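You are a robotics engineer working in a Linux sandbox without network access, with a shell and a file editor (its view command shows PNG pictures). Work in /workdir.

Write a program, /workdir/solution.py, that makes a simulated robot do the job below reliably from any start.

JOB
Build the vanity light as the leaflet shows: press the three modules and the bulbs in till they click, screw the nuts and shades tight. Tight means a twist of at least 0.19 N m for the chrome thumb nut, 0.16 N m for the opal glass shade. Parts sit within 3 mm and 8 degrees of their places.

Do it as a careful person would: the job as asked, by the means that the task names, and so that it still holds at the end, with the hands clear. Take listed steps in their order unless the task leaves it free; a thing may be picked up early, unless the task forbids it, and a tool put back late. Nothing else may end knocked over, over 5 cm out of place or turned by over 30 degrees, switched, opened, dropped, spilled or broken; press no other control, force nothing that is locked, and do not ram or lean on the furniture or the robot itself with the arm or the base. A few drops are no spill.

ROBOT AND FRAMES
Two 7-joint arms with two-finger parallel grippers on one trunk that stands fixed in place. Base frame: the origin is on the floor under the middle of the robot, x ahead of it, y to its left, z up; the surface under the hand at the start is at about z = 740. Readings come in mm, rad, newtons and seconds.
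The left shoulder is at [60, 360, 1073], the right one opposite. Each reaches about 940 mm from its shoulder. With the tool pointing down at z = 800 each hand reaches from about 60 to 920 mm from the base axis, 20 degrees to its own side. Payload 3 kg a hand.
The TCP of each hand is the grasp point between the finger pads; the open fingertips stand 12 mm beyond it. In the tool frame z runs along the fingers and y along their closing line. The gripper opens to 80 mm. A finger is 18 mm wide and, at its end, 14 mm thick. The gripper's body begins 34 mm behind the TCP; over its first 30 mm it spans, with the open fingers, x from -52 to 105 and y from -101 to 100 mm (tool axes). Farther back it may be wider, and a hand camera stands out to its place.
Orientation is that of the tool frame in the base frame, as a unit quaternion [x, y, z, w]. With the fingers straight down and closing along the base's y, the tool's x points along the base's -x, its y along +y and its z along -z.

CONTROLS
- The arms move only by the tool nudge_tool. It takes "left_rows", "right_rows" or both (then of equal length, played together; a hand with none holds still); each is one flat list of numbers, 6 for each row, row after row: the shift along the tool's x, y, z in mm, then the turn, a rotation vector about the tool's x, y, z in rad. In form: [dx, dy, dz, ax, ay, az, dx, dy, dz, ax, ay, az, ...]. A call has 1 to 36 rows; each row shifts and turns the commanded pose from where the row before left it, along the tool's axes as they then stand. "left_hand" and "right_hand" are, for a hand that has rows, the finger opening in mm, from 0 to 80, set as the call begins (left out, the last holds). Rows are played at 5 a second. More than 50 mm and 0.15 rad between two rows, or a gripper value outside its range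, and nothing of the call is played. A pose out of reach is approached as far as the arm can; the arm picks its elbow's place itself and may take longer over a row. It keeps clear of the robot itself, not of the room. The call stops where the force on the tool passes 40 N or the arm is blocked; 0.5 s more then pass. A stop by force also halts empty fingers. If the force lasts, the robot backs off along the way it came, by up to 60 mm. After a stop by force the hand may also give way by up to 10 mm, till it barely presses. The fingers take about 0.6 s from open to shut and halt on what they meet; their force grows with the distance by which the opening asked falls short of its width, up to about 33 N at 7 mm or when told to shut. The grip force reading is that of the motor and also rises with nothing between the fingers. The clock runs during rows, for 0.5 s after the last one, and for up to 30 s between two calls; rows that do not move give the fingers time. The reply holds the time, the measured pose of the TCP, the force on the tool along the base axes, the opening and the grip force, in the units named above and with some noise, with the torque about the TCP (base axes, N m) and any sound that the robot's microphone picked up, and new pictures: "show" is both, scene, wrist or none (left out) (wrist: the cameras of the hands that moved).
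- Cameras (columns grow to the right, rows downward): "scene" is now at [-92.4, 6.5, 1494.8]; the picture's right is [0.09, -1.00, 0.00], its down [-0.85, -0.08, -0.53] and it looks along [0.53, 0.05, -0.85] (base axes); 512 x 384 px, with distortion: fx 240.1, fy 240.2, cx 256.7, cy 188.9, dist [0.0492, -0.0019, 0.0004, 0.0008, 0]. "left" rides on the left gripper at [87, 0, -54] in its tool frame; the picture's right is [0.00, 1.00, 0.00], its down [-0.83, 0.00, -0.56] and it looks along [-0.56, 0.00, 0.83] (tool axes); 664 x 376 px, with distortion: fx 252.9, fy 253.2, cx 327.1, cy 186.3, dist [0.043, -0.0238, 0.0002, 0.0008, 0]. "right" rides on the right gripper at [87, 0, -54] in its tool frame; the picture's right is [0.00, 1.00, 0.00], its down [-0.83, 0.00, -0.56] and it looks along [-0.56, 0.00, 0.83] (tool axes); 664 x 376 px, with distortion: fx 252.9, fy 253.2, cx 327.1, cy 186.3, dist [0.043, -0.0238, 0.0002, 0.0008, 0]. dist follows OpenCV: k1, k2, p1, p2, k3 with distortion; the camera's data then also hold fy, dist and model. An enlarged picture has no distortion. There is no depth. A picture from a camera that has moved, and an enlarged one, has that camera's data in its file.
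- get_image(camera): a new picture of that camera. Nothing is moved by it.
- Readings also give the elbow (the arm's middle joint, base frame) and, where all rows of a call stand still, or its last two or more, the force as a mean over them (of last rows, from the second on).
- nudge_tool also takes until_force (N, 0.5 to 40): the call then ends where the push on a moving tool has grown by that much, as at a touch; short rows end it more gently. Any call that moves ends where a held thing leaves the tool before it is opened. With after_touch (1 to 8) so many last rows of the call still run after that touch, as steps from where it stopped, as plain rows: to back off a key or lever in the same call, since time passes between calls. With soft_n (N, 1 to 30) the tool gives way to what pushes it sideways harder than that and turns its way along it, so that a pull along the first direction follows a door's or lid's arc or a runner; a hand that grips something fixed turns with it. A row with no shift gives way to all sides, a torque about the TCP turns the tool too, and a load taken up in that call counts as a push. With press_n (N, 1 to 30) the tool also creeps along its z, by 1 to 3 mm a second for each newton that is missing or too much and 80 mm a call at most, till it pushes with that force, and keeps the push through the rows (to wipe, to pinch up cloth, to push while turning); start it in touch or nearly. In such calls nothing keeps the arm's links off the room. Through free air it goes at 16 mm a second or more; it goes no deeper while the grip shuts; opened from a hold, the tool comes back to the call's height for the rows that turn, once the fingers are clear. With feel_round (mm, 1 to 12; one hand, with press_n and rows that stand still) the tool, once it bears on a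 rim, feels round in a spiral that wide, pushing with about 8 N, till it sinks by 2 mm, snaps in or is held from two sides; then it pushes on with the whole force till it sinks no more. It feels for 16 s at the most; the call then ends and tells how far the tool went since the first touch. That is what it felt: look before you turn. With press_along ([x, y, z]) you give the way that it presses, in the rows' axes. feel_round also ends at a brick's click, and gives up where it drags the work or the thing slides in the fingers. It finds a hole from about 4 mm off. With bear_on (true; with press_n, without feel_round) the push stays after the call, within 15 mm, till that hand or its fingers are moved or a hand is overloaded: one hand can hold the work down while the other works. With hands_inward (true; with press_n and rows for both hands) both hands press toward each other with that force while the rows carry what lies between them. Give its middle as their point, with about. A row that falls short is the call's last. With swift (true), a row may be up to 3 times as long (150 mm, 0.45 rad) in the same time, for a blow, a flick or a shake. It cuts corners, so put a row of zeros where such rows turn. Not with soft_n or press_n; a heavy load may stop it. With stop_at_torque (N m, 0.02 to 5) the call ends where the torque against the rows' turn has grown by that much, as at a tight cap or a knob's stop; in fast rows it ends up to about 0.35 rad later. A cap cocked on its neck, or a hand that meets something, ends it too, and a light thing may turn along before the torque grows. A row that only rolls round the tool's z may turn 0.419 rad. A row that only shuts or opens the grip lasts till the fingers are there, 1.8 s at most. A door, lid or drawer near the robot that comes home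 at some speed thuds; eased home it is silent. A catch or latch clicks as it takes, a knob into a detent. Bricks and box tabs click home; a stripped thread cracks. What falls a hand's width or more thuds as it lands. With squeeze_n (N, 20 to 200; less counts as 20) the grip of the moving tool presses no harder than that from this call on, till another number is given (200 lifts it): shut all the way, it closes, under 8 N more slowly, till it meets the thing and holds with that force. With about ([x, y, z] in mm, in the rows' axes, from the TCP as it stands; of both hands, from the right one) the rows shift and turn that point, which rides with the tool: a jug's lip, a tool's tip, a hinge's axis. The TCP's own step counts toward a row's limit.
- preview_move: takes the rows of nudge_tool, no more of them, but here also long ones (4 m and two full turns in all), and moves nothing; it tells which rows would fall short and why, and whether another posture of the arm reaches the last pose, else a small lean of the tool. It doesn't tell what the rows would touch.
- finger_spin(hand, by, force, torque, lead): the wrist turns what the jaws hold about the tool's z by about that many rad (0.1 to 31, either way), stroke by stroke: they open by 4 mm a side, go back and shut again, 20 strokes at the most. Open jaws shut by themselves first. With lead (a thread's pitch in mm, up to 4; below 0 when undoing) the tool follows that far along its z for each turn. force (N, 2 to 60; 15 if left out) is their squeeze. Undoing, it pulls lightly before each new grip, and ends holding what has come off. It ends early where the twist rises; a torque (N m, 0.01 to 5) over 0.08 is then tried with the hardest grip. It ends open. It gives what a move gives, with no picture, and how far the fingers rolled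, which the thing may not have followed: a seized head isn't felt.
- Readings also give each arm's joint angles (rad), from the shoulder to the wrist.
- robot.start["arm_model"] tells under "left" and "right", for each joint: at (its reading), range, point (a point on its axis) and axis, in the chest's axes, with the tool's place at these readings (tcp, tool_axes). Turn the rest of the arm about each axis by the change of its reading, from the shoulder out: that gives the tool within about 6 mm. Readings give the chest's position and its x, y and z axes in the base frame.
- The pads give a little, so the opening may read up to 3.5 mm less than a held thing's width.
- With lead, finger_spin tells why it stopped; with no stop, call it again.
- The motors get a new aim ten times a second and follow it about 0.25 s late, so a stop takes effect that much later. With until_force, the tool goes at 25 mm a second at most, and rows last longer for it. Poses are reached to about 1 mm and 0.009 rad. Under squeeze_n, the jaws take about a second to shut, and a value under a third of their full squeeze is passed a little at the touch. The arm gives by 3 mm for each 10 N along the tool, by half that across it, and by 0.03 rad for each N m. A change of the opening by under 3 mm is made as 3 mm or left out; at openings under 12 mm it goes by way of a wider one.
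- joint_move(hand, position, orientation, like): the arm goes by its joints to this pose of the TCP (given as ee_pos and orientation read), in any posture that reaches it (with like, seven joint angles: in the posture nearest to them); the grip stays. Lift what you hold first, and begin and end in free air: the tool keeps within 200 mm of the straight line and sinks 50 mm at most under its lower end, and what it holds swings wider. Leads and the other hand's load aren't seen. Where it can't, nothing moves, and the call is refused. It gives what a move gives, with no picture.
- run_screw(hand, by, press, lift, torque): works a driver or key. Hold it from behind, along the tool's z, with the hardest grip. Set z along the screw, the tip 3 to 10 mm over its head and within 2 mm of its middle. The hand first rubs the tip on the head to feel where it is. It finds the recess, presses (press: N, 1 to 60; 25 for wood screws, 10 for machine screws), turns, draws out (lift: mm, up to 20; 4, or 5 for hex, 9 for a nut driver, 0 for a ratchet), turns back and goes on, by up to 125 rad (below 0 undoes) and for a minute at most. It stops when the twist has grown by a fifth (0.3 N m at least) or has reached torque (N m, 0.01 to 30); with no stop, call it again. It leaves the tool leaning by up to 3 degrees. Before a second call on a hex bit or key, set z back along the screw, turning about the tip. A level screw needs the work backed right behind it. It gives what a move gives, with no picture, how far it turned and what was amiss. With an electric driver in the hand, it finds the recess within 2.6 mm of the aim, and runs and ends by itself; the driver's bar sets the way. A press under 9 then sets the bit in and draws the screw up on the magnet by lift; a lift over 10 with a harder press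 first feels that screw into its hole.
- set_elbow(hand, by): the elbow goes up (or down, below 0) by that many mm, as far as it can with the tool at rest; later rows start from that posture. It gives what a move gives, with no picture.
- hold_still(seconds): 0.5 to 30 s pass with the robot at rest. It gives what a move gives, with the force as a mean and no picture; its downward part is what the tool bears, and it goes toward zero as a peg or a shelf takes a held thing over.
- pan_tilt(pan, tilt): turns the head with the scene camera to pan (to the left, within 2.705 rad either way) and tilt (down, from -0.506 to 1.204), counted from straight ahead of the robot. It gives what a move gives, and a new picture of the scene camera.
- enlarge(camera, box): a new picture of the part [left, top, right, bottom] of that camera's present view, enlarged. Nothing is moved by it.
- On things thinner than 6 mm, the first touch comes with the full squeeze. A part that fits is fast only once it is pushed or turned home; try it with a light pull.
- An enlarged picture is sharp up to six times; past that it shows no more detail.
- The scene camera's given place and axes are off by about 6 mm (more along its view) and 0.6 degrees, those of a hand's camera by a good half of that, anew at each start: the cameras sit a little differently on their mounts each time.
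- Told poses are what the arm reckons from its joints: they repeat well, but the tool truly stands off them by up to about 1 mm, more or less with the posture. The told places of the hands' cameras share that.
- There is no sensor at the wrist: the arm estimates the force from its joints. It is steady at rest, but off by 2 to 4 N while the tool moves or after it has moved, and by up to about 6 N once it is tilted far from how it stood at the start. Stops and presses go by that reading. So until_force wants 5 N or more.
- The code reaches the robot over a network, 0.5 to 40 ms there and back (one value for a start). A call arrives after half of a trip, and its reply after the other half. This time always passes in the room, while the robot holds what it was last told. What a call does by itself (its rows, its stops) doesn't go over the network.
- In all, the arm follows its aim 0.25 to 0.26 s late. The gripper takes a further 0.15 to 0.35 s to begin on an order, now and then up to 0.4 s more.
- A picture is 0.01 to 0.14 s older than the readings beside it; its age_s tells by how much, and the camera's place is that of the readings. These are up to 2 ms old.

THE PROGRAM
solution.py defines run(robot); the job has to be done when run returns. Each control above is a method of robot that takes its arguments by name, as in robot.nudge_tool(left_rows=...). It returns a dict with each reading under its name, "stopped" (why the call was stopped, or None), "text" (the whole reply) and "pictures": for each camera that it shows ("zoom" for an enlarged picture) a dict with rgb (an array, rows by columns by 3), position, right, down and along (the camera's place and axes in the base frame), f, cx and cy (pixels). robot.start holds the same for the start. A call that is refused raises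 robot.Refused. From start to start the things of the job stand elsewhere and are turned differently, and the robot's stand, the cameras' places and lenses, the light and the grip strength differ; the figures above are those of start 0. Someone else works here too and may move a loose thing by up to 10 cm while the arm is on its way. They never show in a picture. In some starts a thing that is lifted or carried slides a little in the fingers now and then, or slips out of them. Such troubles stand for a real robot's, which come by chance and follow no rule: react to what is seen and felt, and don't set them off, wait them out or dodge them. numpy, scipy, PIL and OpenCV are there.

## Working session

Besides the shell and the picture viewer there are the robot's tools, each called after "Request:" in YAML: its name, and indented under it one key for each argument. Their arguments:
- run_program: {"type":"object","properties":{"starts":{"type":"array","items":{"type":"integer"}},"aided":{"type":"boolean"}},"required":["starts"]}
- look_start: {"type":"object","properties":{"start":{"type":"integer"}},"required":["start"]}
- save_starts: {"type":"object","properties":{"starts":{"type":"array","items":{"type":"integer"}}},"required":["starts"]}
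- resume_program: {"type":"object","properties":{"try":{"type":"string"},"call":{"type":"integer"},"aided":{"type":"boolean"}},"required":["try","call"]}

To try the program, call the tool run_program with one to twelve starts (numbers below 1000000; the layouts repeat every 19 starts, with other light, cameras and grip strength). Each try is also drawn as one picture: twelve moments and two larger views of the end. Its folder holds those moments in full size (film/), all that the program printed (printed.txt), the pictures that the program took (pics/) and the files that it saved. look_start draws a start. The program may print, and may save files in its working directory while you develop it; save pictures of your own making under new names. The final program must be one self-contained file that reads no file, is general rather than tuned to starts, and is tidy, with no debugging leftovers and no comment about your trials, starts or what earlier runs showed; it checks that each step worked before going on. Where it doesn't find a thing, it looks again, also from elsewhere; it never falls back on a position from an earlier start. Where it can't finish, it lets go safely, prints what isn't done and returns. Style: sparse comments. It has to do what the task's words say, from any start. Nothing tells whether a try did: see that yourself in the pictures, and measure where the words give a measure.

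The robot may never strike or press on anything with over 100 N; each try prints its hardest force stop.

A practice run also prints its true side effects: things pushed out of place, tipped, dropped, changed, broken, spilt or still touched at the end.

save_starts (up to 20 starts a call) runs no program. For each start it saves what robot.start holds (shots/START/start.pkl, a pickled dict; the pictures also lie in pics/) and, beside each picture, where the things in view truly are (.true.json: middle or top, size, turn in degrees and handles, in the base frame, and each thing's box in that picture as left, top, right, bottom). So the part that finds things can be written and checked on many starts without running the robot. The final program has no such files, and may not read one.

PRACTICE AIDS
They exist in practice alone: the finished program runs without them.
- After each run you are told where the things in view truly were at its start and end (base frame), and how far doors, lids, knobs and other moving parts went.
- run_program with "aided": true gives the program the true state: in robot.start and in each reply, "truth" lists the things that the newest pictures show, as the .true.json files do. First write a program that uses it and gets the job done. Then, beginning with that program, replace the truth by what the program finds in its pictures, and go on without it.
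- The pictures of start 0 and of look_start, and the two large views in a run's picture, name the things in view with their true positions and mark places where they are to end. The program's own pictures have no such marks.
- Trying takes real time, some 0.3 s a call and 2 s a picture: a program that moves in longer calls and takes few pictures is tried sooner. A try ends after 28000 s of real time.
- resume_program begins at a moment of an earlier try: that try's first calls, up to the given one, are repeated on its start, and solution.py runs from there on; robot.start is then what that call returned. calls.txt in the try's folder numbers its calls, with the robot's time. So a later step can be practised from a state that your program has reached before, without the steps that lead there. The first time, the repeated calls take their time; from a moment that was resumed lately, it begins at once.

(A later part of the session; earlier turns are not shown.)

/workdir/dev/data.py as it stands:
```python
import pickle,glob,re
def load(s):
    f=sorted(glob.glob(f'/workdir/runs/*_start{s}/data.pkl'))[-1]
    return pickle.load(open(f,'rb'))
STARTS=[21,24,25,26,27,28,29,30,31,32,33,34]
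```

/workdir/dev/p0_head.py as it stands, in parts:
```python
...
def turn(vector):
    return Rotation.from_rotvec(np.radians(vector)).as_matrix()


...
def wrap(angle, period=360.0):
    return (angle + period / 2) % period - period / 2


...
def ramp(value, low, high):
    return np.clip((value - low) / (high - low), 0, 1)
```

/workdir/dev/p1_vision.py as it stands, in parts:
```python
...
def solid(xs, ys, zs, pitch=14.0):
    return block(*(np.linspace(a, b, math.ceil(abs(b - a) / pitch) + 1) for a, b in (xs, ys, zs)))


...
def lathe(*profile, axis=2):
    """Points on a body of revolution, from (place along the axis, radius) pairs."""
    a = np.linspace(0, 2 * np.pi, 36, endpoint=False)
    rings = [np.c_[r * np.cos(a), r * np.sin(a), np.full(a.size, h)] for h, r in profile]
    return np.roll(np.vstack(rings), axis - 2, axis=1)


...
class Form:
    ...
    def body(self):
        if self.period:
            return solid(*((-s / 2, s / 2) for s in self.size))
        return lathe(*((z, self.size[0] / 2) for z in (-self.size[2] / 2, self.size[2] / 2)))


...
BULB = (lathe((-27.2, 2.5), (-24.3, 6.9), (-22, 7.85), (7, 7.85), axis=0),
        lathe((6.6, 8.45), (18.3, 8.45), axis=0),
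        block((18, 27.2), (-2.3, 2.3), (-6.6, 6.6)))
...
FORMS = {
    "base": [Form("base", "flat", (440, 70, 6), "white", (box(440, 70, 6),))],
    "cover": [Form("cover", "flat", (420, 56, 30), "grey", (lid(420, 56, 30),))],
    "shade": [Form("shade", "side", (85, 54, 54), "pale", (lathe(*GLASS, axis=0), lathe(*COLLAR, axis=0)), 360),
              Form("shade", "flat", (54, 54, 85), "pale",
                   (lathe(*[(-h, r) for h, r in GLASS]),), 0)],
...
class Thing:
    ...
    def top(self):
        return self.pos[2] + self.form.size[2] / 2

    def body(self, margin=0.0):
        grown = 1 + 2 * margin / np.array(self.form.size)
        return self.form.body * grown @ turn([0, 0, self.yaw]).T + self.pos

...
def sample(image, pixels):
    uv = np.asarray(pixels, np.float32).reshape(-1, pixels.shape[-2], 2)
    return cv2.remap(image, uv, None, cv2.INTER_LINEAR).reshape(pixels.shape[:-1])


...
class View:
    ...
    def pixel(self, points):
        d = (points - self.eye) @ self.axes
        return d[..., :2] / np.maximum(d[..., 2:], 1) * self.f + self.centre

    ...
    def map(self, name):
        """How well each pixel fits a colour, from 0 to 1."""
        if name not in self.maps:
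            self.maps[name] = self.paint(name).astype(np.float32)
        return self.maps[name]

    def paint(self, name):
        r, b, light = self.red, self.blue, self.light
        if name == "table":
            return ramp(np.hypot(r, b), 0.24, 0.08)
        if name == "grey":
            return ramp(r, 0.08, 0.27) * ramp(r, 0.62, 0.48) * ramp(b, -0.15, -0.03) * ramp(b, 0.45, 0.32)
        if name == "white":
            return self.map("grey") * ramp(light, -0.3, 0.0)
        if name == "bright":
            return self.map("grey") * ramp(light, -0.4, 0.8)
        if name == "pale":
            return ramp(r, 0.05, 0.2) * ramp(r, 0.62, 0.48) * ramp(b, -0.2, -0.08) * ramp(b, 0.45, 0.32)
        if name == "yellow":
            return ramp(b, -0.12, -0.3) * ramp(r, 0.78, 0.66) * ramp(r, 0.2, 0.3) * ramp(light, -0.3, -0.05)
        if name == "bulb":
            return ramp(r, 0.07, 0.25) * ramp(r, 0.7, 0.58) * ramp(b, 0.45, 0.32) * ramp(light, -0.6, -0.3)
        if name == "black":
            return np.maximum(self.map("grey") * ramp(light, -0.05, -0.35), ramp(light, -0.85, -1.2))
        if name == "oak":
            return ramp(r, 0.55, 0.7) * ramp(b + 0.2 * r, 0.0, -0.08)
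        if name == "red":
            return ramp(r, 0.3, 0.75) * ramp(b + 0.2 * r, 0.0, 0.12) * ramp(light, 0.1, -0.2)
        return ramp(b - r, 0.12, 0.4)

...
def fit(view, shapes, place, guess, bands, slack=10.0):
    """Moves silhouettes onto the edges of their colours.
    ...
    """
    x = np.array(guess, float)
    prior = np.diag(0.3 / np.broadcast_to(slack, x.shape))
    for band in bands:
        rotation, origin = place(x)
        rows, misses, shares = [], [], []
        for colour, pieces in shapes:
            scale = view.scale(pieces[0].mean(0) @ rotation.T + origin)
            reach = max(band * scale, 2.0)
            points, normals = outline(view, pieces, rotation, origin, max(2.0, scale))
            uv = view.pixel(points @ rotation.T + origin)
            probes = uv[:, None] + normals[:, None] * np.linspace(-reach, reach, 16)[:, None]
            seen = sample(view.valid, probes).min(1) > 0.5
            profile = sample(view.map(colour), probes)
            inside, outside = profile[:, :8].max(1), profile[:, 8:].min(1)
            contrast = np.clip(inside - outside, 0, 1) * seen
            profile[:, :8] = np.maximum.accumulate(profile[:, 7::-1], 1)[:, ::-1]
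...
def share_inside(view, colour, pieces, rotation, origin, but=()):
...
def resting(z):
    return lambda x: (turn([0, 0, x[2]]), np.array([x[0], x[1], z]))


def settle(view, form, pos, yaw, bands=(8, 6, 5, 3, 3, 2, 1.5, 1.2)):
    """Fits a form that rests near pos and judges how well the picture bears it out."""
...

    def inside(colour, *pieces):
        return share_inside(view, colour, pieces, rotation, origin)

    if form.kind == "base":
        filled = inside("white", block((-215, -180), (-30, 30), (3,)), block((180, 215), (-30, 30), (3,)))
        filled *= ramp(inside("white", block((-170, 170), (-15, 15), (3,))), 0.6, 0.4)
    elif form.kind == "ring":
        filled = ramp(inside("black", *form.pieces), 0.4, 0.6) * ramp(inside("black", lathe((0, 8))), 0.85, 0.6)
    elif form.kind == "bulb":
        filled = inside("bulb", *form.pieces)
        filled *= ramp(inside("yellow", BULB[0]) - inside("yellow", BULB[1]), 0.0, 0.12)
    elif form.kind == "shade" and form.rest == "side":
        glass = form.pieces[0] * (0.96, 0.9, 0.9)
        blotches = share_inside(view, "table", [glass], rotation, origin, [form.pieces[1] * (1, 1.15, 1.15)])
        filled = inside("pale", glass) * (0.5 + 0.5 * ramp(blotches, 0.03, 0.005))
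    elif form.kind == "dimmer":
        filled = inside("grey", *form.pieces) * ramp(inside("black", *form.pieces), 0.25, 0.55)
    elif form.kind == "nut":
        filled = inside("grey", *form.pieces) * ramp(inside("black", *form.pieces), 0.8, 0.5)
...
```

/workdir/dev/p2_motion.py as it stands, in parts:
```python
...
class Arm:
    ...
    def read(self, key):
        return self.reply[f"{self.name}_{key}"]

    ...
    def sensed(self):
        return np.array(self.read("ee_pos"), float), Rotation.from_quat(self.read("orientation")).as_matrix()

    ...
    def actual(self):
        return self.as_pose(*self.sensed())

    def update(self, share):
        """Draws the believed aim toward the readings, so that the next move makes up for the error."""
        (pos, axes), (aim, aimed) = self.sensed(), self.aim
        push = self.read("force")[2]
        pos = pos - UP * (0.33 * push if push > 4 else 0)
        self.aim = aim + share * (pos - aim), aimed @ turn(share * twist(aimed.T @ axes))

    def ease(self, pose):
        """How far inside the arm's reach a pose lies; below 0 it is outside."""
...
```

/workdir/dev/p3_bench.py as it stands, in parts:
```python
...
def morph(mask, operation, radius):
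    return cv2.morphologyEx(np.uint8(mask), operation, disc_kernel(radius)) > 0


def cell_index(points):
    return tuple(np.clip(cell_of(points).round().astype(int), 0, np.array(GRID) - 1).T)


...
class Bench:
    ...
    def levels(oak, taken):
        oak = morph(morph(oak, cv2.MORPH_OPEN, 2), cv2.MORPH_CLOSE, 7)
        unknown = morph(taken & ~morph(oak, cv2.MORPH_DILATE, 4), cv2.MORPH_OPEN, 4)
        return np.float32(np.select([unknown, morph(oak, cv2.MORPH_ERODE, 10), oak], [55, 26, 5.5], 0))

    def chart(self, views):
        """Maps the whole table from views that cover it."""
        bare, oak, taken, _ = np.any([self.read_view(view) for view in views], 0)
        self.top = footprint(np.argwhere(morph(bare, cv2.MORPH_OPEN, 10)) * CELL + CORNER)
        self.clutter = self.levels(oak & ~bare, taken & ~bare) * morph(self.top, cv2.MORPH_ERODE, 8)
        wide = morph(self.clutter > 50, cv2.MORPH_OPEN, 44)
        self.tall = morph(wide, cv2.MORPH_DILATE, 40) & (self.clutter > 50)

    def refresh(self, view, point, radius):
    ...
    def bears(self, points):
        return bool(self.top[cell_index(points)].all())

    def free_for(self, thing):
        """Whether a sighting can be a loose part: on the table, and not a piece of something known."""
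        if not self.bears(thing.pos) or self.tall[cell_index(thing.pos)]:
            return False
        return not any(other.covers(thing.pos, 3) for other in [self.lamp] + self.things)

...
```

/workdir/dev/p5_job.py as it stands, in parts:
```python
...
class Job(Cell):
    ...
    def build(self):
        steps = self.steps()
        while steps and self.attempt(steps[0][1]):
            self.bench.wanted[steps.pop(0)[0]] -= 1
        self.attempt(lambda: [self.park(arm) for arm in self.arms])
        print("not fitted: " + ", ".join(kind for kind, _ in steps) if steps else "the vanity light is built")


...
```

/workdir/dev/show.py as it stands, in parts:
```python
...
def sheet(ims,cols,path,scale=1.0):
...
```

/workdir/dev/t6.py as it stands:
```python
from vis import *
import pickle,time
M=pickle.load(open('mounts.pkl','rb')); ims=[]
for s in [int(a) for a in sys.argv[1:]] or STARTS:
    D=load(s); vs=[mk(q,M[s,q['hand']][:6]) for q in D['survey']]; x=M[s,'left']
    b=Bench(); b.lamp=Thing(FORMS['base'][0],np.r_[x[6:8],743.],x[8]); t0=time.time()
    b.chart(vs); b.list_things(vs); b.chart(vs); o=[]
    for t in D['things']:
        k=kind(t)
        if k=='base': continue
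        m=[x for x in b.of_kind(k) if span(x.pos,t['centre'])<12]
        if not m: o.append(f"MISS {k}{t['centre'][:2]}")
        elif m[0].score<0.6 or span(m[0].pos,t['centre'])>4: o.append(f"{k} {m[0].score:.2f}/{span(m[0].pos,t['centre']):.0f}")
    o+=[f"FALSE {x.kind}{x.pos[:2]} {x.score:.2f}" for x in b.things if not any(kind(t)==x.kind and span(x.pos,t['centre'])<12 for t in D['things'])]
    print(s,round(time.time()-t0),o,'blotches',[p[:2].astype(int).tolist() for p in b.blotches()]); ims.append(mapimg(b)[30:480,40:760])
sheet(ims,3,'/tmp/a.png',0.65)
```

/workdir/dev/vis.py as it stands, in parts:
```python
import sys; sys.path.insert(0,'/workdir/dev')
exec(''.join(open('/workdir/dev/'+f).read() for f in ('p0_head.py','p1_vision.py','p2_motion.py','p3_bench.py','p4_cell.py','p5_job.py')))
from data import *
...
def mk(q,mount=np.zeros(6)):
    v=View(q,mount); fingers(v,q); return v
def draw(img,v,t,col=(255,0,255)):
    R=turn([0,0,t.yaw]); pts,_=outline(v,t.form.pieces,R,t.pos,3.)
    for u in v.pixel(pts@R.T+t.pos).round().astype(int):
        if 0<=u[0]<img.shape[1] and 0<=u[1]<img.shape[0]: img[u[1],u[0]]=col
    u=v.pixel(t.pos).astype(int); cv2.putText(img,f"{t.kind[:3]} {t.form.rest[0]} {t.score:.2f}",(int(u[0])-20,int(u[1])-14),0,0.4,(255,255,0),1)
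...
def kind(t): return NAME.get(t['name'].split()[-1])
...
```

View /tmp/a.png

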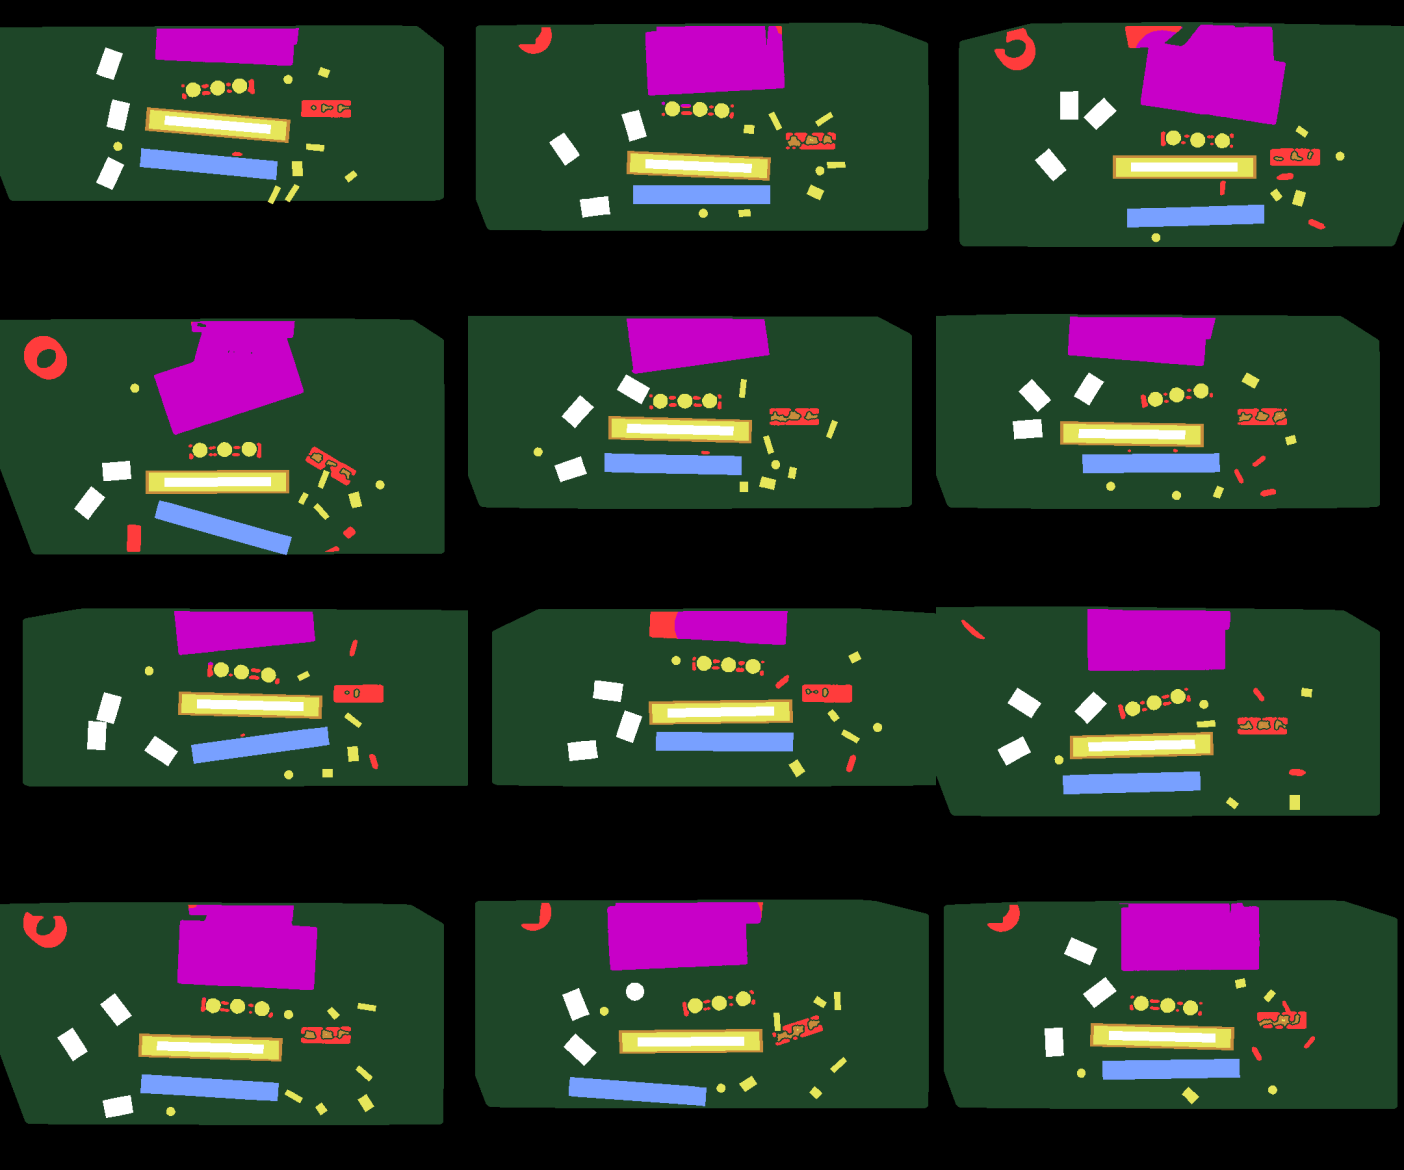

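```bash
cd /workdir/dev; cat > t7.py <<'E'
from vis import *
import pickle,time
M=pickle.load(open('mounts.pkl','rb')); ims=[]
for s,P in ((25,(554,-385)),(28,(650,-310)),(29,(704,-386)),(30,(704,-389)),(34,(590,-350)),(21,(704,-280))):
    D=load(s); q=D['survey'][2]; v=mk(q,M[s,q['hand']][:6])
    pts=solid((P[0]-18,P[0]+18),(P[1]-50,P[1]+50),(745,745),2); uv=v.pixel(pts)[None]
    print(s,'oak r',np.percentile(sample(v.red,uv),[5,50,95]),'b',np.percentile(sample(v.blue,uv),[5,50,95]),'l',np.percentile(sample(v.light,uv),[5,50,95]))
    for t in D['things']:
        if kind(t)=='fuse':
            uv=v.pixel(np.array(t['centre'])+solid((-4,4),(-4,4),(8,8),2))[None]; print('   fuse',np.median(sample(v.red,uv)),np.median(sample(v.blue,uv)))
        if kind(t)=='bulb':
            u=v.pixel(np.array(t['centre'],float)).astype(int)
            if 30<u[0]<630 and 30<u[1]<346:
                c=(slice(u[1]-30,u[1]+30),slice(u[0]-30,u[0]+30))
                ims+=[cv2.resize(np.float32(i),(150,150),interpolation=cv2.INTER_NEAREST) for i in (q['rgb'][c],255*v.map('bulb')[c],255*v.map('yellow')[c])]
                th=max((settle(v,FORMS['bulb'][0],t['centre'],t['yaw']+e) for e in (0,180)),key=lambda t:t.score); R=turn([0,0,th.yaw])
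                uv=v.pixel(solid((-20,4),(-3,3),(7,7),1)@R.T+th.pos)[None]
                print('   bulb',round(th.score,2),[round(share_inside(v,c,p,R,th.pos),2) for c,p in (('bulb',BULB),('yellow',BULB[:1]),('yellow',BULB[1:2]))],'b',np.percentile(sample(v.blue,uv),[10,50,90]),'r',np.percentile(sample(v.red,uv),[10,50,90]))
sheet(ims,9,'/tmp/a.png')
E
python3 t7.py
```

```text
25 oak r [0.57 0.61 0.65] b [-0.4  -0.26 -0.2 ] l [-0.62 -0.23  0.09]
   fuse 1.4065423 -0.0072308793
   bulb 0.0 [0.96, 0.0, 0.0] b [-0.09 -0.02  0.03] r [0.4  0.41 0.43]
   bulb 0.0 [0.4, 0.01, 0.01] b [-0.03  0.01  0.11] r [-0.    0.15  0.41]
   bulb 0.15 [0.96, 0.04, 0.0] b [-0.15 -0.04  0.04] r [0.39 0.41 0.44]
28 oak r [0.55 0.62 0.68] b [-0.45 -0.26 -0.16] l [-0.72 -0.18  0.04]
   fuse 1.2936858 0.07023395
   bulb 0.32 [0.97, 0.07, 0.0] b [-0.17 -0.05  0.03] r [0.39 0.42 0.44]
   bulb 0.21 [0.97, 0.04, 0.0] b [-0.15 -0.04  0.03] r [0.39 0.41 0.44]
   bulb 0.14 [0.98, 0.04, 0.02] b [-0.19 -0.06  0.02] r [0.4  0.42 0.45]
29 oak r [0. 0. 0.] b [0. 0. 0.] l [0. 0. 0.]
   fuse 0.0 0.0
   bulb 0.12 [0.97, 0.03, 0.01] b [-0.13 -0.05  0.  ] r [0.39 0.41 0.44]
   bulb 0.41 [0.94, 0.07, 0.0] b [-0.19 -0.07  0.  ] r [0.4  0.42 0.45]
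30 oak r [0. 0. 0.] b [0. 0. 0.] l [0. 0. 0.]
   fuse 1.4319937 -0.005641302
   bulb 0.05 [0.96, 0.01, 0.0] b [-0.07 -0.02  0.04] r [0.36 0.4  0.42]
   bulb 0.06 [0.98, 0.03, 0.01] b [-0.16 -0.04  0.03] r [0.39 0.42 0.45]
34 oak r [0.25 0.61 0.64] b [-0.35 -0.24 -0.1 ] l [-0.54 -0.17  0.11]
   fuse 1.4228084 0.0049678506
   bulb 0.04 [0.96, 0.01, 0.0] b [-0.08 -0.03  0.02] r [0.4  0.42 0.43]
   bulb 0.06 [0.96, 0.02, 0.01] b [-0.12 -0.04  0.02] r [0.4  0.42 0.44]
21 oak r [0. 0. 0.] b [0. 0. 0.] l [0. 0. 0.]
   fuse 1.3802358 0.032670308
   bulb 0.02 [0.38, 0.09, 0.0] b [-0.08  0.    0.02] r [-0.01  0.01  0.39]
   bulb 0.12 [0.95, 0.04, 0.01] b [-0.11 -0.04  0.02] r [0.37 0.39 0.42]
   bulb 0.02 [0.39, 0.05, 0.0] b [-0.21 -0.04  0.03] r [0.07 0.38 0.43]
```

View /tmp/a.png

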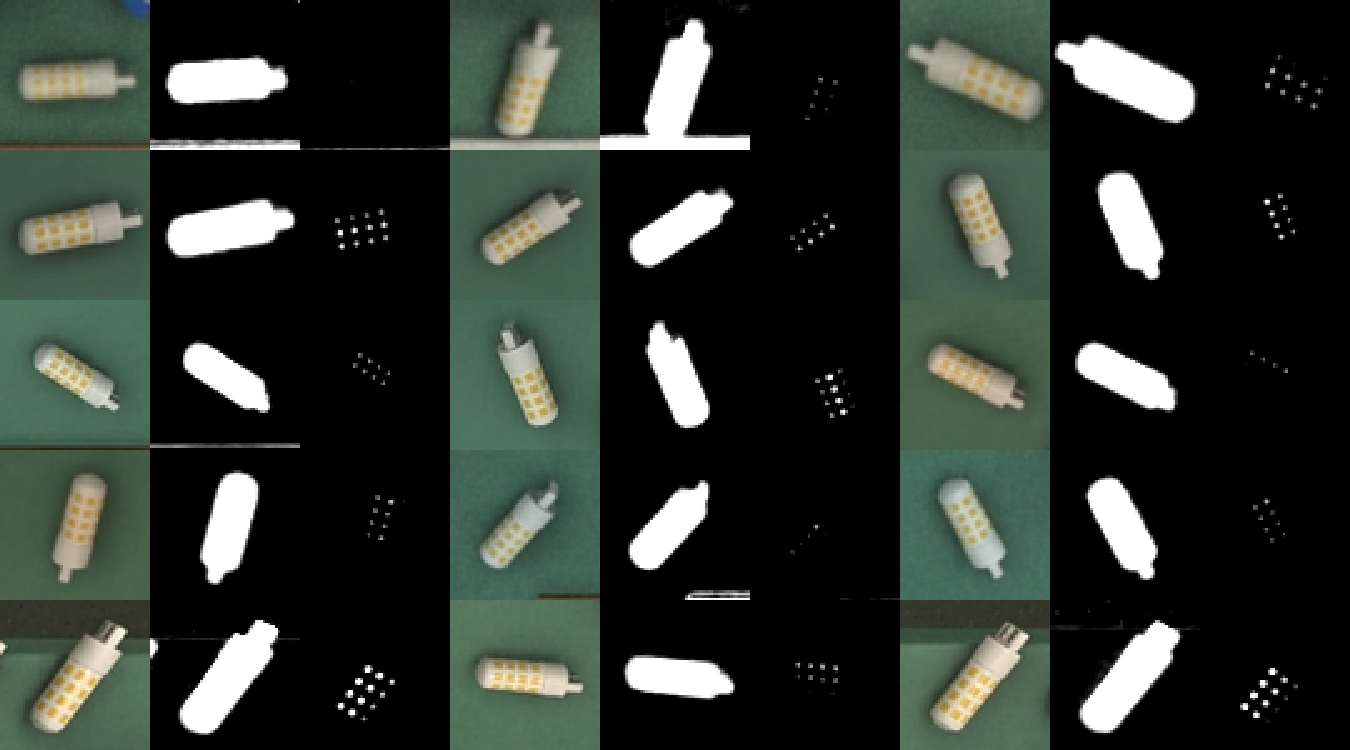

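```bash
cd /workdir/dev; python3 - <<'E'
s=open('p1_vision.py').read()
s=s.replace('''return ramp(b, -0.12, -0.3) * ramp(r, 0.78, 0.66) * ramp(r, 0.2, 0.3) * ramp(light, -0.3, -0.05)''','''return ramp(b, 0.15, -0.35) * ramp(r, 0.2, 0.3)''')
s=s.replace('''return ramp(r, 0.07, 0.25) * ramp(r, 0.7, 0.58) * ramp(b, 0.45, 0.32) * ramp(light, -0.6, -0.3)''','''return (ramp(r, 0.07, 0.25) * ramp(r, 0.8, 0.68) * ramp(b, 0.45, 0.32) * ramp(light, -0.6, -0.3)
                    * (1 - self.map("oak")))''')
s=s.replace('''return ramp(r, 0.55, 0.7) * ramp(b + 0.2 * r, 0.0, -0.08)''','''return ramp(r, 0.42, 0.54) * ramp(r, 1.0, 0.85) * ramp(b, -0.03, -0.13) * ramp(light, 0.55, 0.3)''')
s=s.replace('''filled *= ramp(inside("yellow", BULB[0]) - inside("yellow", BULB[1]), 0.0, 0.12)''','''filled *= ramp(inside("yellow", BULB[0] * (0.8, 0.7, 0.7)) - inside("yellow", BULB[1] * (1, 0.7, 0.7)), 0, 0.15)''')
s=s.replace('''        filled = ramp(inside("black", *form.pieces), 0.4, 0.6) * ramp(inside("black", lathe((0, 8))), 0.85, 0.6)
''','''        filled = ramp(inside("black", *form.pieces), 0.4, 0.6) * ramp(inside("black", lathe((0, 8))), 0.85, 0.6)
        filled *= (inside("oak", lathe((-4, 36))) > 0.03) == (form.lift > 0)
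''')
open('p1_vision.py','w').write(s)
s=open('p3_bench.py').read()
s=s.replace('''        if not self.bears(thing.pos) or self.tall[cell_index(thing.pos)]:''','''        if not self.top[cell_index(thing.body())].any() or self.tall[cell_index(thing.pos)]:''')
s=s.replace('''        self.clutter = self.levels(oak & ~bare, taken & ~bare) * morph(self.top, cv2.MORPH_ERODE, 8)
        wide = morph(self.clutter > 50, cv2.MORPH_OPEN, 44)
        self.tall = morph(wide, cv2.MORPH_DILATE, 40) & (self.clutter > 50)''','''        self.clutter = self.levels(oak & ~bare, taken & ~bare) * morph(self.top, cv2.MORPH_ERODE, 8)
        _, labels = cv2.connectedComponents(np.uint8(self.clutter > 50))
        wide = morph(self.clutter > 50, cv2.MORPH_OPEN, 44)
        self.tall = np.isin(labels, labels[wide]) & morph(wide, cv2.MORPH_DILATE, 100)''')
open('p3_bench.py','w').write(s)
E
python3 t6.py 25 26 28 29 30 34 & python3 - <<'E'
from vis import *
import pickle
M=pickle.load(open('mounts.pkl','rb')); ims=[]
for s in (26,29,32,25):
    D=load(s); q=D['survey'][1]; v=mk(q,M[s,q['hand']][:6])
    for t in D['things']:
        if kind(t)=='shade':
            u=v.pixel(np.array(t['centre'],float)).astype(int)
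            if 60<u[0]<600 and 60<u[1]<316:
                c=(slice(u[1]-60,u[1]+60),slice(u[0]-60,u[0]+60))
                f=FORMS['shade'][0]; ths=[settle(v,f,t['centre'],t['yaw']+e) for e in (0,180)]; th=max(ths,key=lambda t:t.score); R=turn([0,0,th.yaw]); img=q['rgb'].copy(); draw(img,v,th)
                ims+=[cv2.resize(np.float32(i),(200,200),interpolation=cv2.INTER_NEAREST) for i in (img[c],255*v.map('pale')[c],255*v.map('table')[c])]
                print(s,[round(t.score,2) for t in ths],share_inside(v,'table',[f.pieces[0]*(.96,.9,.9)],R,th.pos,[f.pieces[1]*(1,1.15,1.15)]),fit(v,[('pale',f.pieces)],resting(767),[*th.pos[:2],th.yaw],(1.2,))[1])
sheet(ims,6,'/tmp/b.png')
E
wait
```

```text
26 [0.52, 0.45] 9.426416363567114e-05 [[0.52 1.  ]]
26 [0.52, 0.38] 0.0 [[0.52 1.  ]]
29 [0.57, 0.47] 0.0 [[0.58 1.  ]]
32 [0.5, 0.27] 0.0 [[0.5 1. ]]
32 [0.66, 0.65] 0.0 [[0.66 1.  ]]
25 [0.55, 0.56] 0.00013098539784550667 [[0.56 1.  ]]
25 20 ['bulb 0.59/3', 'bulb 0.50/3', 'bulb 0.48/2', 'shade 0.59/4', 'shade 0.58/2', 'shade 0.57/4'] blotches [[881, 466]]
26 19 ['cover 0.46/1', 'MISS terminal[300.0, -355.0]', 'bulb 0.63/5', 'MISS bulb[242.0, -298.0]', 'shade 0.47/2', 'MISS shade[280.0, 300.0]', 'shade 0.52/3'] blotches [[248, -307], [282, 306], [300, -356]]
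28 18 [] blotches []
29 20 ['ring 0.55/2', 'ring 0.60/1', 'dimmer 0.71/4', 'shade 0.49/2', 'shade 0.57/2', 'shade 0.47/4'] blotches []
30 20 ['bulb 0.58/1', 'bulb 0.47/2'] blotches []
34 20 ['bulb 0.77/4', 'bulb 0.55/9', 'shade 0.80/11'] blotches [[907, 499]]
```

View /tmp/b.png

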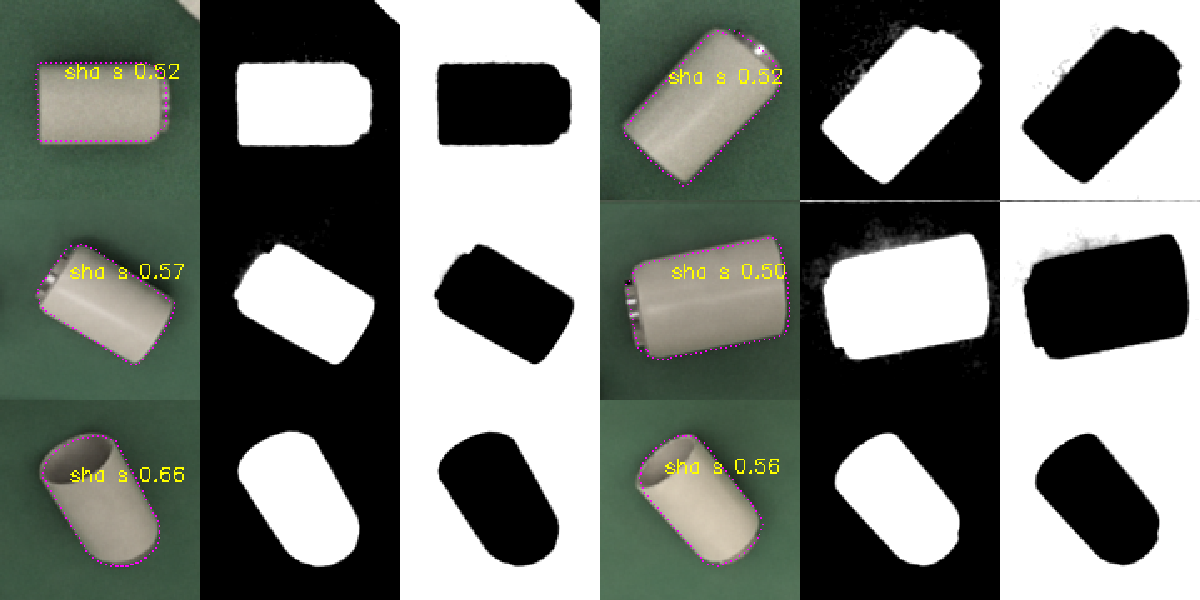

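View /tmp/a.png

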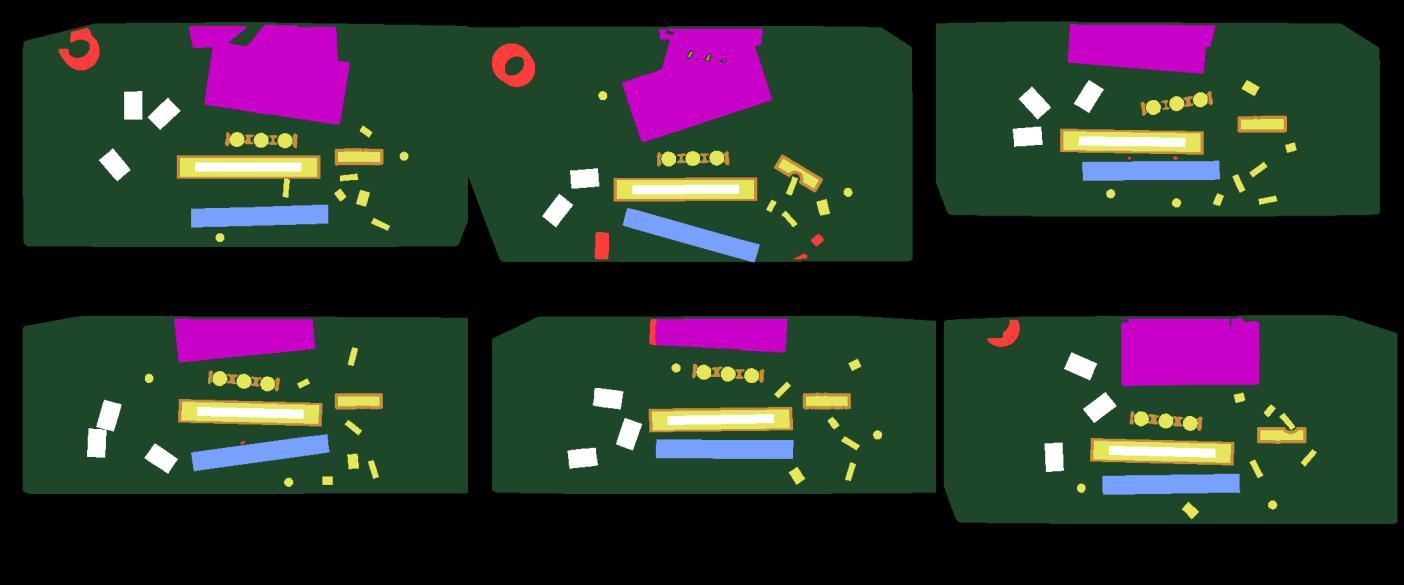

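```bash
cd /workdir/dev; sed -i 's/reach = max(band \* scale, 2.0)/reach = max(band * scale, 3.0)/' p1_vision.py
cat > wrap.py <<'E'


# ======== development wrapper
import pickle, time, traceback, os
np.set_printoptions(precision=1, suppress=True, linewidth=200)
NAME={'base':'base','cover':'cover','ring':'ring','module':'dimmer','carrier':'fuse','block':'terminal','nut':'nut','bulb':'bulb','shade':'shade'}
class G: n=0; t=0; truth=[]; views=[]; f=None; job=None; tag=[]
def log(*a):
    print(f"[{G.n} t{G.t:.0f}]",*a,file=G.f); G.f.flush()
def true(kind,p,far=1e9):
    c=[t for t in G.truth if NAME.get(t['name'].split()[-1])==kind and math.dist(t['centre'],p)<far]
    return min(c,key=lambda t:math.dist(t['centre'],p)) if c else None
class Proxy:
    def __init__(s,r): s._r=r; s.start=r.start; s.Refused=r.Refused
    def __getattr__(s,name):
        def call(**k):
            G.n+=1
            try: r=getattr(s._r,name)(**k)
            except s._r.Refused as e:
                log('  . REFUSED',name,str(e)[:200]); raise
            if 'truth' in r and name=='enlarge': G.truth=r['truth']['things'] if isinstance(r['truth'],dict) else r['truth']
            if name=='preview_move':
                if 'every row is in reach' not in r['text']: log('  . preview',r['text'][:160].replace('\n',' '))
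            elif name=='enlarge': G.pic=r['pictures']['zoom']
            elif 't' in r:
                G.t=r['t']; h=k.get('hand') or ('left' if 'left_rows' in k else 'right')
                o={a:b for a,b in k.items() if not a.endswith('rows') and a!='hand'}
                x={a:b for a,b in r.items() if not a.startswith(('left_','right_','chest','head','stops so')) and a not in('t','text','pictures','stopped','truth')}
                log('  .',h[0],name[:6],r[h+'_ee_pos'],'F',r[h+'_force'],'g',r[h+'_finger_gap'],r[h+'_grip_force'],o or '',(r['stopped'] or '')[-70:],x or '')
            return r
        return call
def hook(cls,name,after=None,before=None):
    f=getattr(cls,name)
    def g(*a,**k):
        if before: before(*a,**k)
        G.tag.append(name)
        try: r=f(*a,**k)
        finally: G.tag.pop()
        if after: after(r,*a,**k)
        return r
    setattr(cls,name,g)
def d_thing(t):
    if t is None: return 'NONE'
    s=f"{t.kind} {t.form.rest}{'' if t.face_up else ' DOWN'} {t.pos} yaw {t.yaw:.1f} sc {t.score:.2f}"; u=true(t.kind,t.pos,60)
    return s+(f" err {t.pos-u['centre']} {wrap(t.yaw-u['yaw'],180) if t.form.period else 0:.1f}" if u else '')
def d_pose(p): return f"{p.pos} y{p.yaw:.0f} t{p.tilt:.0f}"
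def a_snap(v,arm,point,zoom,show_load=False):
    l=arm.load
    G.views.append(dict(n=G.n,pic={k:x for k,x in G.pic.items() if k!='rgb'},mount=arm.mount.copy(),green=arm.green,pose=arm.sensed(),gap=arm.gap,tag=list(G.tag),point=np.array(point),truth=G.truth,hand=arm.name,
        load=l and (l.thing.kind,l.thing.form.rest,l.offset,l.axes),lamp=G.job.bench.lamp and (G.job.bench.lamp.pos,G.job.bench.lamp.yaw),jpg=cv2.imencode('.png',G.pic['rgb'])[1] if 0 else None))
    if l:
        pos,axes=arm.sensed(); u=true(l.thing.kind,pos+axes@l.offset,40)
        if u: log('  inhand',l.thing.kind,'err',l.offset-(u['centre']-pos)@axes,'tilt',u['tilt'],'yaw',round(wrap(u['yaw']-arm.actual.yaw,180),1))
hook(Arm,'snap',a_snap)
hook(Cell,'sight',lambda r,s,arm,*a:log('sight',arm.name,d_thing(r)))
hook(Cell,'choose',lambda p,s,*a:log('plan',p.arm.name,d_pose(p.grip),'open',p.opening,'room',p.room,'ease',round(p.arm.ease(p.grip)),'->',p.place and d_pose(p.place)))
hook(Cell,'pick',lambda r,s,t,p:log('picked',t.kind,'gap',p.arm.gap,'offset',p.arm.load.offset))
def a_lamp(r,s,*a,**k):
    l=s.bench.lamp; u=true('base',l.pos); log('lamp',l.pos[:2],round(l.yaw,2),'true',u and (u['centre'],u['yaw']))
hook(Cell,'measure_lamp',a_lamp); hook(Cell,'calibrate',lambda r,s,arm:log('mount',arm.name,arm.mount,s.bench.lamp.pos,s.bench.lamp.yaw))
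hook(Cell,'survey',lambda r,s:log('survey','; '.join(f"{t.kind[:3]}{t.pos[:2].astype(int)}{t.score:.2f}" for t in s.bench.things)))
hook(Job,'line_up',lambda seat,s,arm,*a:log('touch',arm.name,arm.load.thing.kind,'off',arm.actual.pos-seat.pos,'dyaw',round(arm.actual.yaw-seat.yaw,2),'yaw',round(seat.yaw)))
hook(Arm,'feel',lambda r,arm,*a:log('feel',arm.reply.get(f'the {arm.name} tool went since the first touch'),arm.reply['stopped'],arm.sounds))
hook(Arm,'press',lambda r,arm,*a:log('press',r,arm.actual.pos,arm.sounds))
hook(Arm,'spin',lambda r,arm,*a:log('spin',r,arm.actual.pos,arm.reply['stopped'],arm.reply.get('heard')))
hook(Job,'probe',lambda r,s,arm,p,o:log('probe',round(r-p[2],1)))
for nm in ('hand_over','read_label','put_down','recover','overview'): hook(Job if nm=='hand_over' else Cell,nm)
def wrapf(name):
    f=globals()[name]
    def g(*a,**k):
        r=f(*a,**k); log(name,*(np.round(x,2) for x in (r if isinstance(r,tuple) else (r,)))); return r
    globals()[name]=g
wrapf('print_on'); wrapf('measure_bulb')
_attempt=Job.attempt
def attempt(s,step,*a,**k):
    nm=f"{getattr(getattr(step,'func',step),'__name__','')}{getattr(step,'args','')}"
    log('=====',nm,'cpu',round(time.process_time()))
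    robots=[a_.robot for a_ in s.arms]
    for a_ in s.arms: a_.robot=None
    try: pickle.dump(s.__dict__ if 0 else dump(s),open(f'state_{G.n}.pkl','wb'))
    except Exception as e: log('nopickle',e)
    for a_,r in zip(s.arms,robots): a_.robot=r
    return _attempt(s,step,*a,**k)
def th2(t): return t and (t.kind,FORMS[t.kind].index(t.form),t.pos,t.yaw,t.score,t.face_up)
def th3(x): return x and Thing(FORMS[x[0]][x[1]],*x[2:])
def dump(s):
    import zlib
    b=dict(s.bench.__dict__); b['lamp']=th2(b['lamp']); b['things']=[th2(t) for t in b['things']]
    return zlib.compress(pickle.dumps(dict(bench=b,arms=[{k:getattr(a,k) for k in('mount','calibrated','green','lens','frame')} for a in s.arms],job={k:v for k,v in s.__dict__.items() if k not in('arms','bench')})))
Job.attempt=attempt
_print=print
def print(*a,**k):
    if 'file' not in k and G.f: log('PRINT',*a)
    _print(*a,**k)
def run(robot):
    G.f=open('log.txt','w'); p=Proxy(robot)
    try:
        if RESUME:
            import zlib,base64
            st=pickle.loads(zlib.decompress(base64.b64decode(RESUME)))
            p.start=dict(robot.start); p.start['pictures']={h:dict(a['lens'],rgb=np.zeros((*a['frame'][::-1],3))) for h,a in zip(('left','right'),st['arms'])}
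            if 'left_ee_pos' not in p.start: p.start.update({k:v for k,v in robot.hold_still(seconds=0.5).items() if k!='pictures'})
        job=G.job=Job(p)
        if RESUME:
            job.bench.__dict__.update(st['bench']); job.bench.lamp=th3(job.bench.lamp); job.bench.things=[th3(t) for t in job.bench.things]; job.__dict__.update(st['job'])
            for a,d in zip(job.arms,st['arms']): a.__dict__.update(d)
        steps=job.steps(); left=dict(job.bench.wanted); keep=[]
        for k,f in reversed(steps):
            if left[k]>0: keep.insert(0,(k,f)); left[k]-=1
        job.steps=lambda:[(k,f) for k,f in keep if not ONLY or k in ONLY]
        if 'EXTRA' in globals(): EXTRA(job)
        job.build()
    except Exception:
        log(traceback.format_exc()); _print(traceback.format_exc()[-700:])
    finally:
        log('END cpu',round(time.process_time())); pickle.dump(G.views,open('views.pkl','wb'))
E
cat > build.py <<'E'
#!/usr/bin/env python3
"""build.py final | dev [only=a,b] [resume=path] [extra=file]"""
import sys,pickle,base64,os
os.chdir('/workdir/dev')
src=''.join(open(f).read() for f in ('p0_head.py','p1_vision.py','p2_motion.py','p3_bench.py','p4_cell.py','p5_job.py'))
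if sys.argv[1]=='dev':
    o=dict(a.split('=') for a in sys.argv[2:])
    src+=open('wrap.py').read()+f"\nONLY={o.get('only','').split(',') if 'only' in o else None}\n"
    src+="RESUME=%r\n"%(base64.b64encode(pickle.load(open(o['resume'],'rb'))).decode() if 'resume' in o else None)
    if 'extra' in o: src+=open(o['extra']).read()
open('/workdir/solution.py','w').write(src); compile(src,'s','exec'); print(len(src.splitlines()),'lines')
E
chmod +x build.py; ./build.py dev; python3 -m pyflakes ../solution.py 2>&1 | head; df -h /workdir | tail -1; ls ../runs/014_start21/pics | head -5; head -5 ../runs/014_start21/calls.txt
```

```text
1545 lines
python3.13: No module named pyflakes
/dev/vda        252G  2.3G   79G   3% /
000_left.json
000_left.png
000_right.json
000_right.png
000_scene.json
1 1.1 s nudge_tool
2 1.2 s enlarge
3 3.3 s nudge_tool
4 3.3 s enlarge
5 5.2 s nudge_tool
```

Request:
run_program:
  starts: [0,1]
  aided: true

```text
start 0: the program ran to its end; ended at 240 s after 194 calls; force stops 0; side effects: none; picture: runs/016_start0/film.png
truly, at the start (base frame, mm): lamp base middle [560.0, 26.0, 768.0], turned -91.0 degrees; chrome cover middle [426.0, 91.0, 755.0], turned -91.0 degrees; black seal ring middle [641.0, 132.0, 753.0], turned -91.0 degrees; black seal ring middle [640.0, 58.0, 753.0], turned -91.0 degrees; black seal ring middle [638.0, -16.0, 753.0], turned -91.0 degrees; black dimmer module middle [442.0, -165.0, 750.0], turned -95.0 degrees; red fuse carrier middle [394.0, -324.0, 748.0], turned -104.0 degrees; blue terminal block middle [538.0, -276.0, 749.0], turned 62.0 degrees; chrome thumb nut middle [347.0, -54.0, 748.0], turned 173.0 degrees; chrome thumb nut middle [720.0, 184.0, 748.0], turned 110.0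 degrees; capsule bulb middle [466.0, -254.0, 748.0], turned -89.0 degrees; capsule bulb middle [670.0, -326.0, 748.0], turned 73.0 degrees; capsule bulb middle [665.0, -155.0, 748.0], turned -144.0 degrees; opal glass shade middle [719.0, 265.0, 767.0], turned 107.0 degrees; opal glass shade middle [521.0, 462.0, 767.0], turned 107.0 degrees; opal glass shade middle [531.0, 311.0, 767.0], turned -83.0 degrees
truly, at the end (base frame, mm): lamp base middle [560.0, 26.0, 768.0], turned -91.0 degrees; chrome cover middle [426.0, 91.0, 755.0], turned -91.0 degrees; black seal ring middle [641.0, 132.0, 753.0], turned -91.0 degrees; black seal ring middle [640.0, 58.0, 753.0], turned -91.0 degrees; black seal ring middle [638.0, -16.0, 753.0], turned -91.0 degrees; black dimmer module middle [561.0, 68.0, 758.0], turned -91.0 degrees; red fuse carrier middle [560.0, -16.0, 758.0], turned 89.0 degrees; blue terminal block middle [559.0, -83.0, 757.0], turned 90.0 degrees; chrome thumb nut middle [347.0, -54.0, 748.0], turned 173.0 degrees; chrome thumb nut middle [720.0, 184.0, 748.0], turned 110.0 degrees; capsule bulb middle [466.0, -254.0, 748.0], turned -89.0 degrees; capsule bulb middle [670.0, -326.0, 748.0], turned 73.0 degrees; capsule bulb middle [665.0, -155.0, 748.0], turned -144.0 degrees; opal glass shade middle [719.0, 265.0, 767.0], turned 107.0 degrees; opal glass shade middle [521.0, 462.0, 767.0], turned 107.0 degrees; opal glass shade middle [531.0, 311.0, 767.0], turned -83.0 degrees
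.world(CAMERA), point) / height)
           ~~~~~~~~^^^^^^^^^^^^^^^^^^^^^^^^^^^^^^^^^^^^^^^^^^^^^^^^^^^^^^^^^^^^^^^^^
  File "solution.py", line 1463, in g
    try: r=f(*a,**k)
           ~^^^^^^^^
  File "solution.py", line 713, in snap
    reply = self.robot.enlarge(camera=self.name, box=np.r_[middle - half, middle + half].tolist())
  File "solution.py", line 1444, in call
    try: r=getattr(s._r,name)(**k)
           ~~~~~~~~~~~~~~~~~~^^^^^
           ~~~~~~~~~~~~^^
Refused: -0.4209675239997068 is not a number from 0 to 664

start 1: the program ran to its end; ended at 273 s after 197 calls; force stops 0; side effects: none; picture: runs/016_start1/film.png
truly, at the start (base frame, mm): lamp base middle [508.0, -33.0, 768.0], turned -91.0 degrees; chrome cover middle [371.0, -100.0, 755.0], turned -86.0 degrees; black seal ring middle [632.0, 48.0, 753.0], turned -88.0 degrees; black seal ring middle [634.0, -26.0, 753.0], turned -88.0 degrees; black seal ring middle [637.0, -100.0, 753.0], turned -88.0 degrees; black dimmer module middle [712.0, -383.0, 750.0], turned -91.0 degrees; red fuse carrier middle [622.0, -403.0, 748.0], turned 118.0 degrees; blue terminal block middle [470.0, -288.0, 749.0], turned -52.0 degrees; chrome thumb nut middle [349.0, -529.0, 748.0], turned 56.0 degrees; chrome thumb nut middle [447.0, 246.0, 748.0], turned 70.0 degrees; capsule bulb middle [600.0, -305.0, 751.0], turned -34.0 degrees; capsule bulb middle [513.0, -521.0, 748.0], turned -114.0 degrees; capsule bulb middle [440.0, -134.0, 748.0], turned -41.0 degrees; opal glass shade middle [404.0, 345.0, 767.0], turned 53.0 degrees; opal glass shade middle [616.0, 163.0, 767.0], turned -64.0 degrees; opal glass shade middle [612.0, 293.0, 767.0], turned 163.0 degrees
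truly, at the end (base frame, mm): lamp base middle [508.0, -33.0, 768.0], turned -91.0 degrees; chrome cover middle [371.0, -100.0, 755.0], turned -86.0 degrees; black seal ring middle [632.0, 48.0, 753.0], turned -88.0 degrees; black seal ring middle [634.0, -26.0, 753.0], turned -88.0 degrees; black seal ring middle [637.0, -100.0, 753.0], turned -88.0 degrees; black dimmer module middle [509.0, 9.0, 758.0], turned -91.0 degrees; red fuse carrier middle [508.0, -75.0, 758.0], turned -91.0 degrees; blue terminal block middle [507.0, -142.0, 757.0], turned 89.0 degrees; chrome thumb nut middle [349.0, -529.0, 748.0], turned 56.0 degrees; capsule bulb middle [600.0, -305.0, 751.0], turned -34.0 degrees; capsule bulb middle [513.0, -521.0, 748.0], turned -114.0 degrees; capsule bulb middle [440.0, -134.0, 748.0], turned -41.0 degrees; opal glass shade middle [616.0, 163.0, 767.0], turned -64.0 degrees; opal glass shade middle [612.0, 293.0, 767.0], turned 163.0 degrees; oak seal rest middle [634.0, -26.0, 744.0], turned -88.0 degrees; oak bulb rack middle [555.0, -385.0, 748.0], turned -90.0 degrees
.world(CAMERA), point) / height)
           ~~~~~~~~^^^^^^^^^^^^^^^^^^^^^^^^^^^^^^^^^^^^^^^^^^^^^^^^^^^^^^^^^^^^^^^^^
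  File "solution.py", line 1463, in g
    try: r=f(*a,**k)
           ~^^^^^^^^
  File "solution.py", line 713, in snap
    reply = self.robot.enlarge(camera=self.name, box=np.r_[middle - half, middle + half].tolist())
  File "solution.py", line 1444, in call
    try: r=getattr(s._r,name)(**k)
           ~~~~~~~~~~~~~~~~~~^^^^^
           ~~~~~~~~~~~~^^
Refused: -0.8079012503127387 is not a number from 0 to 664
```

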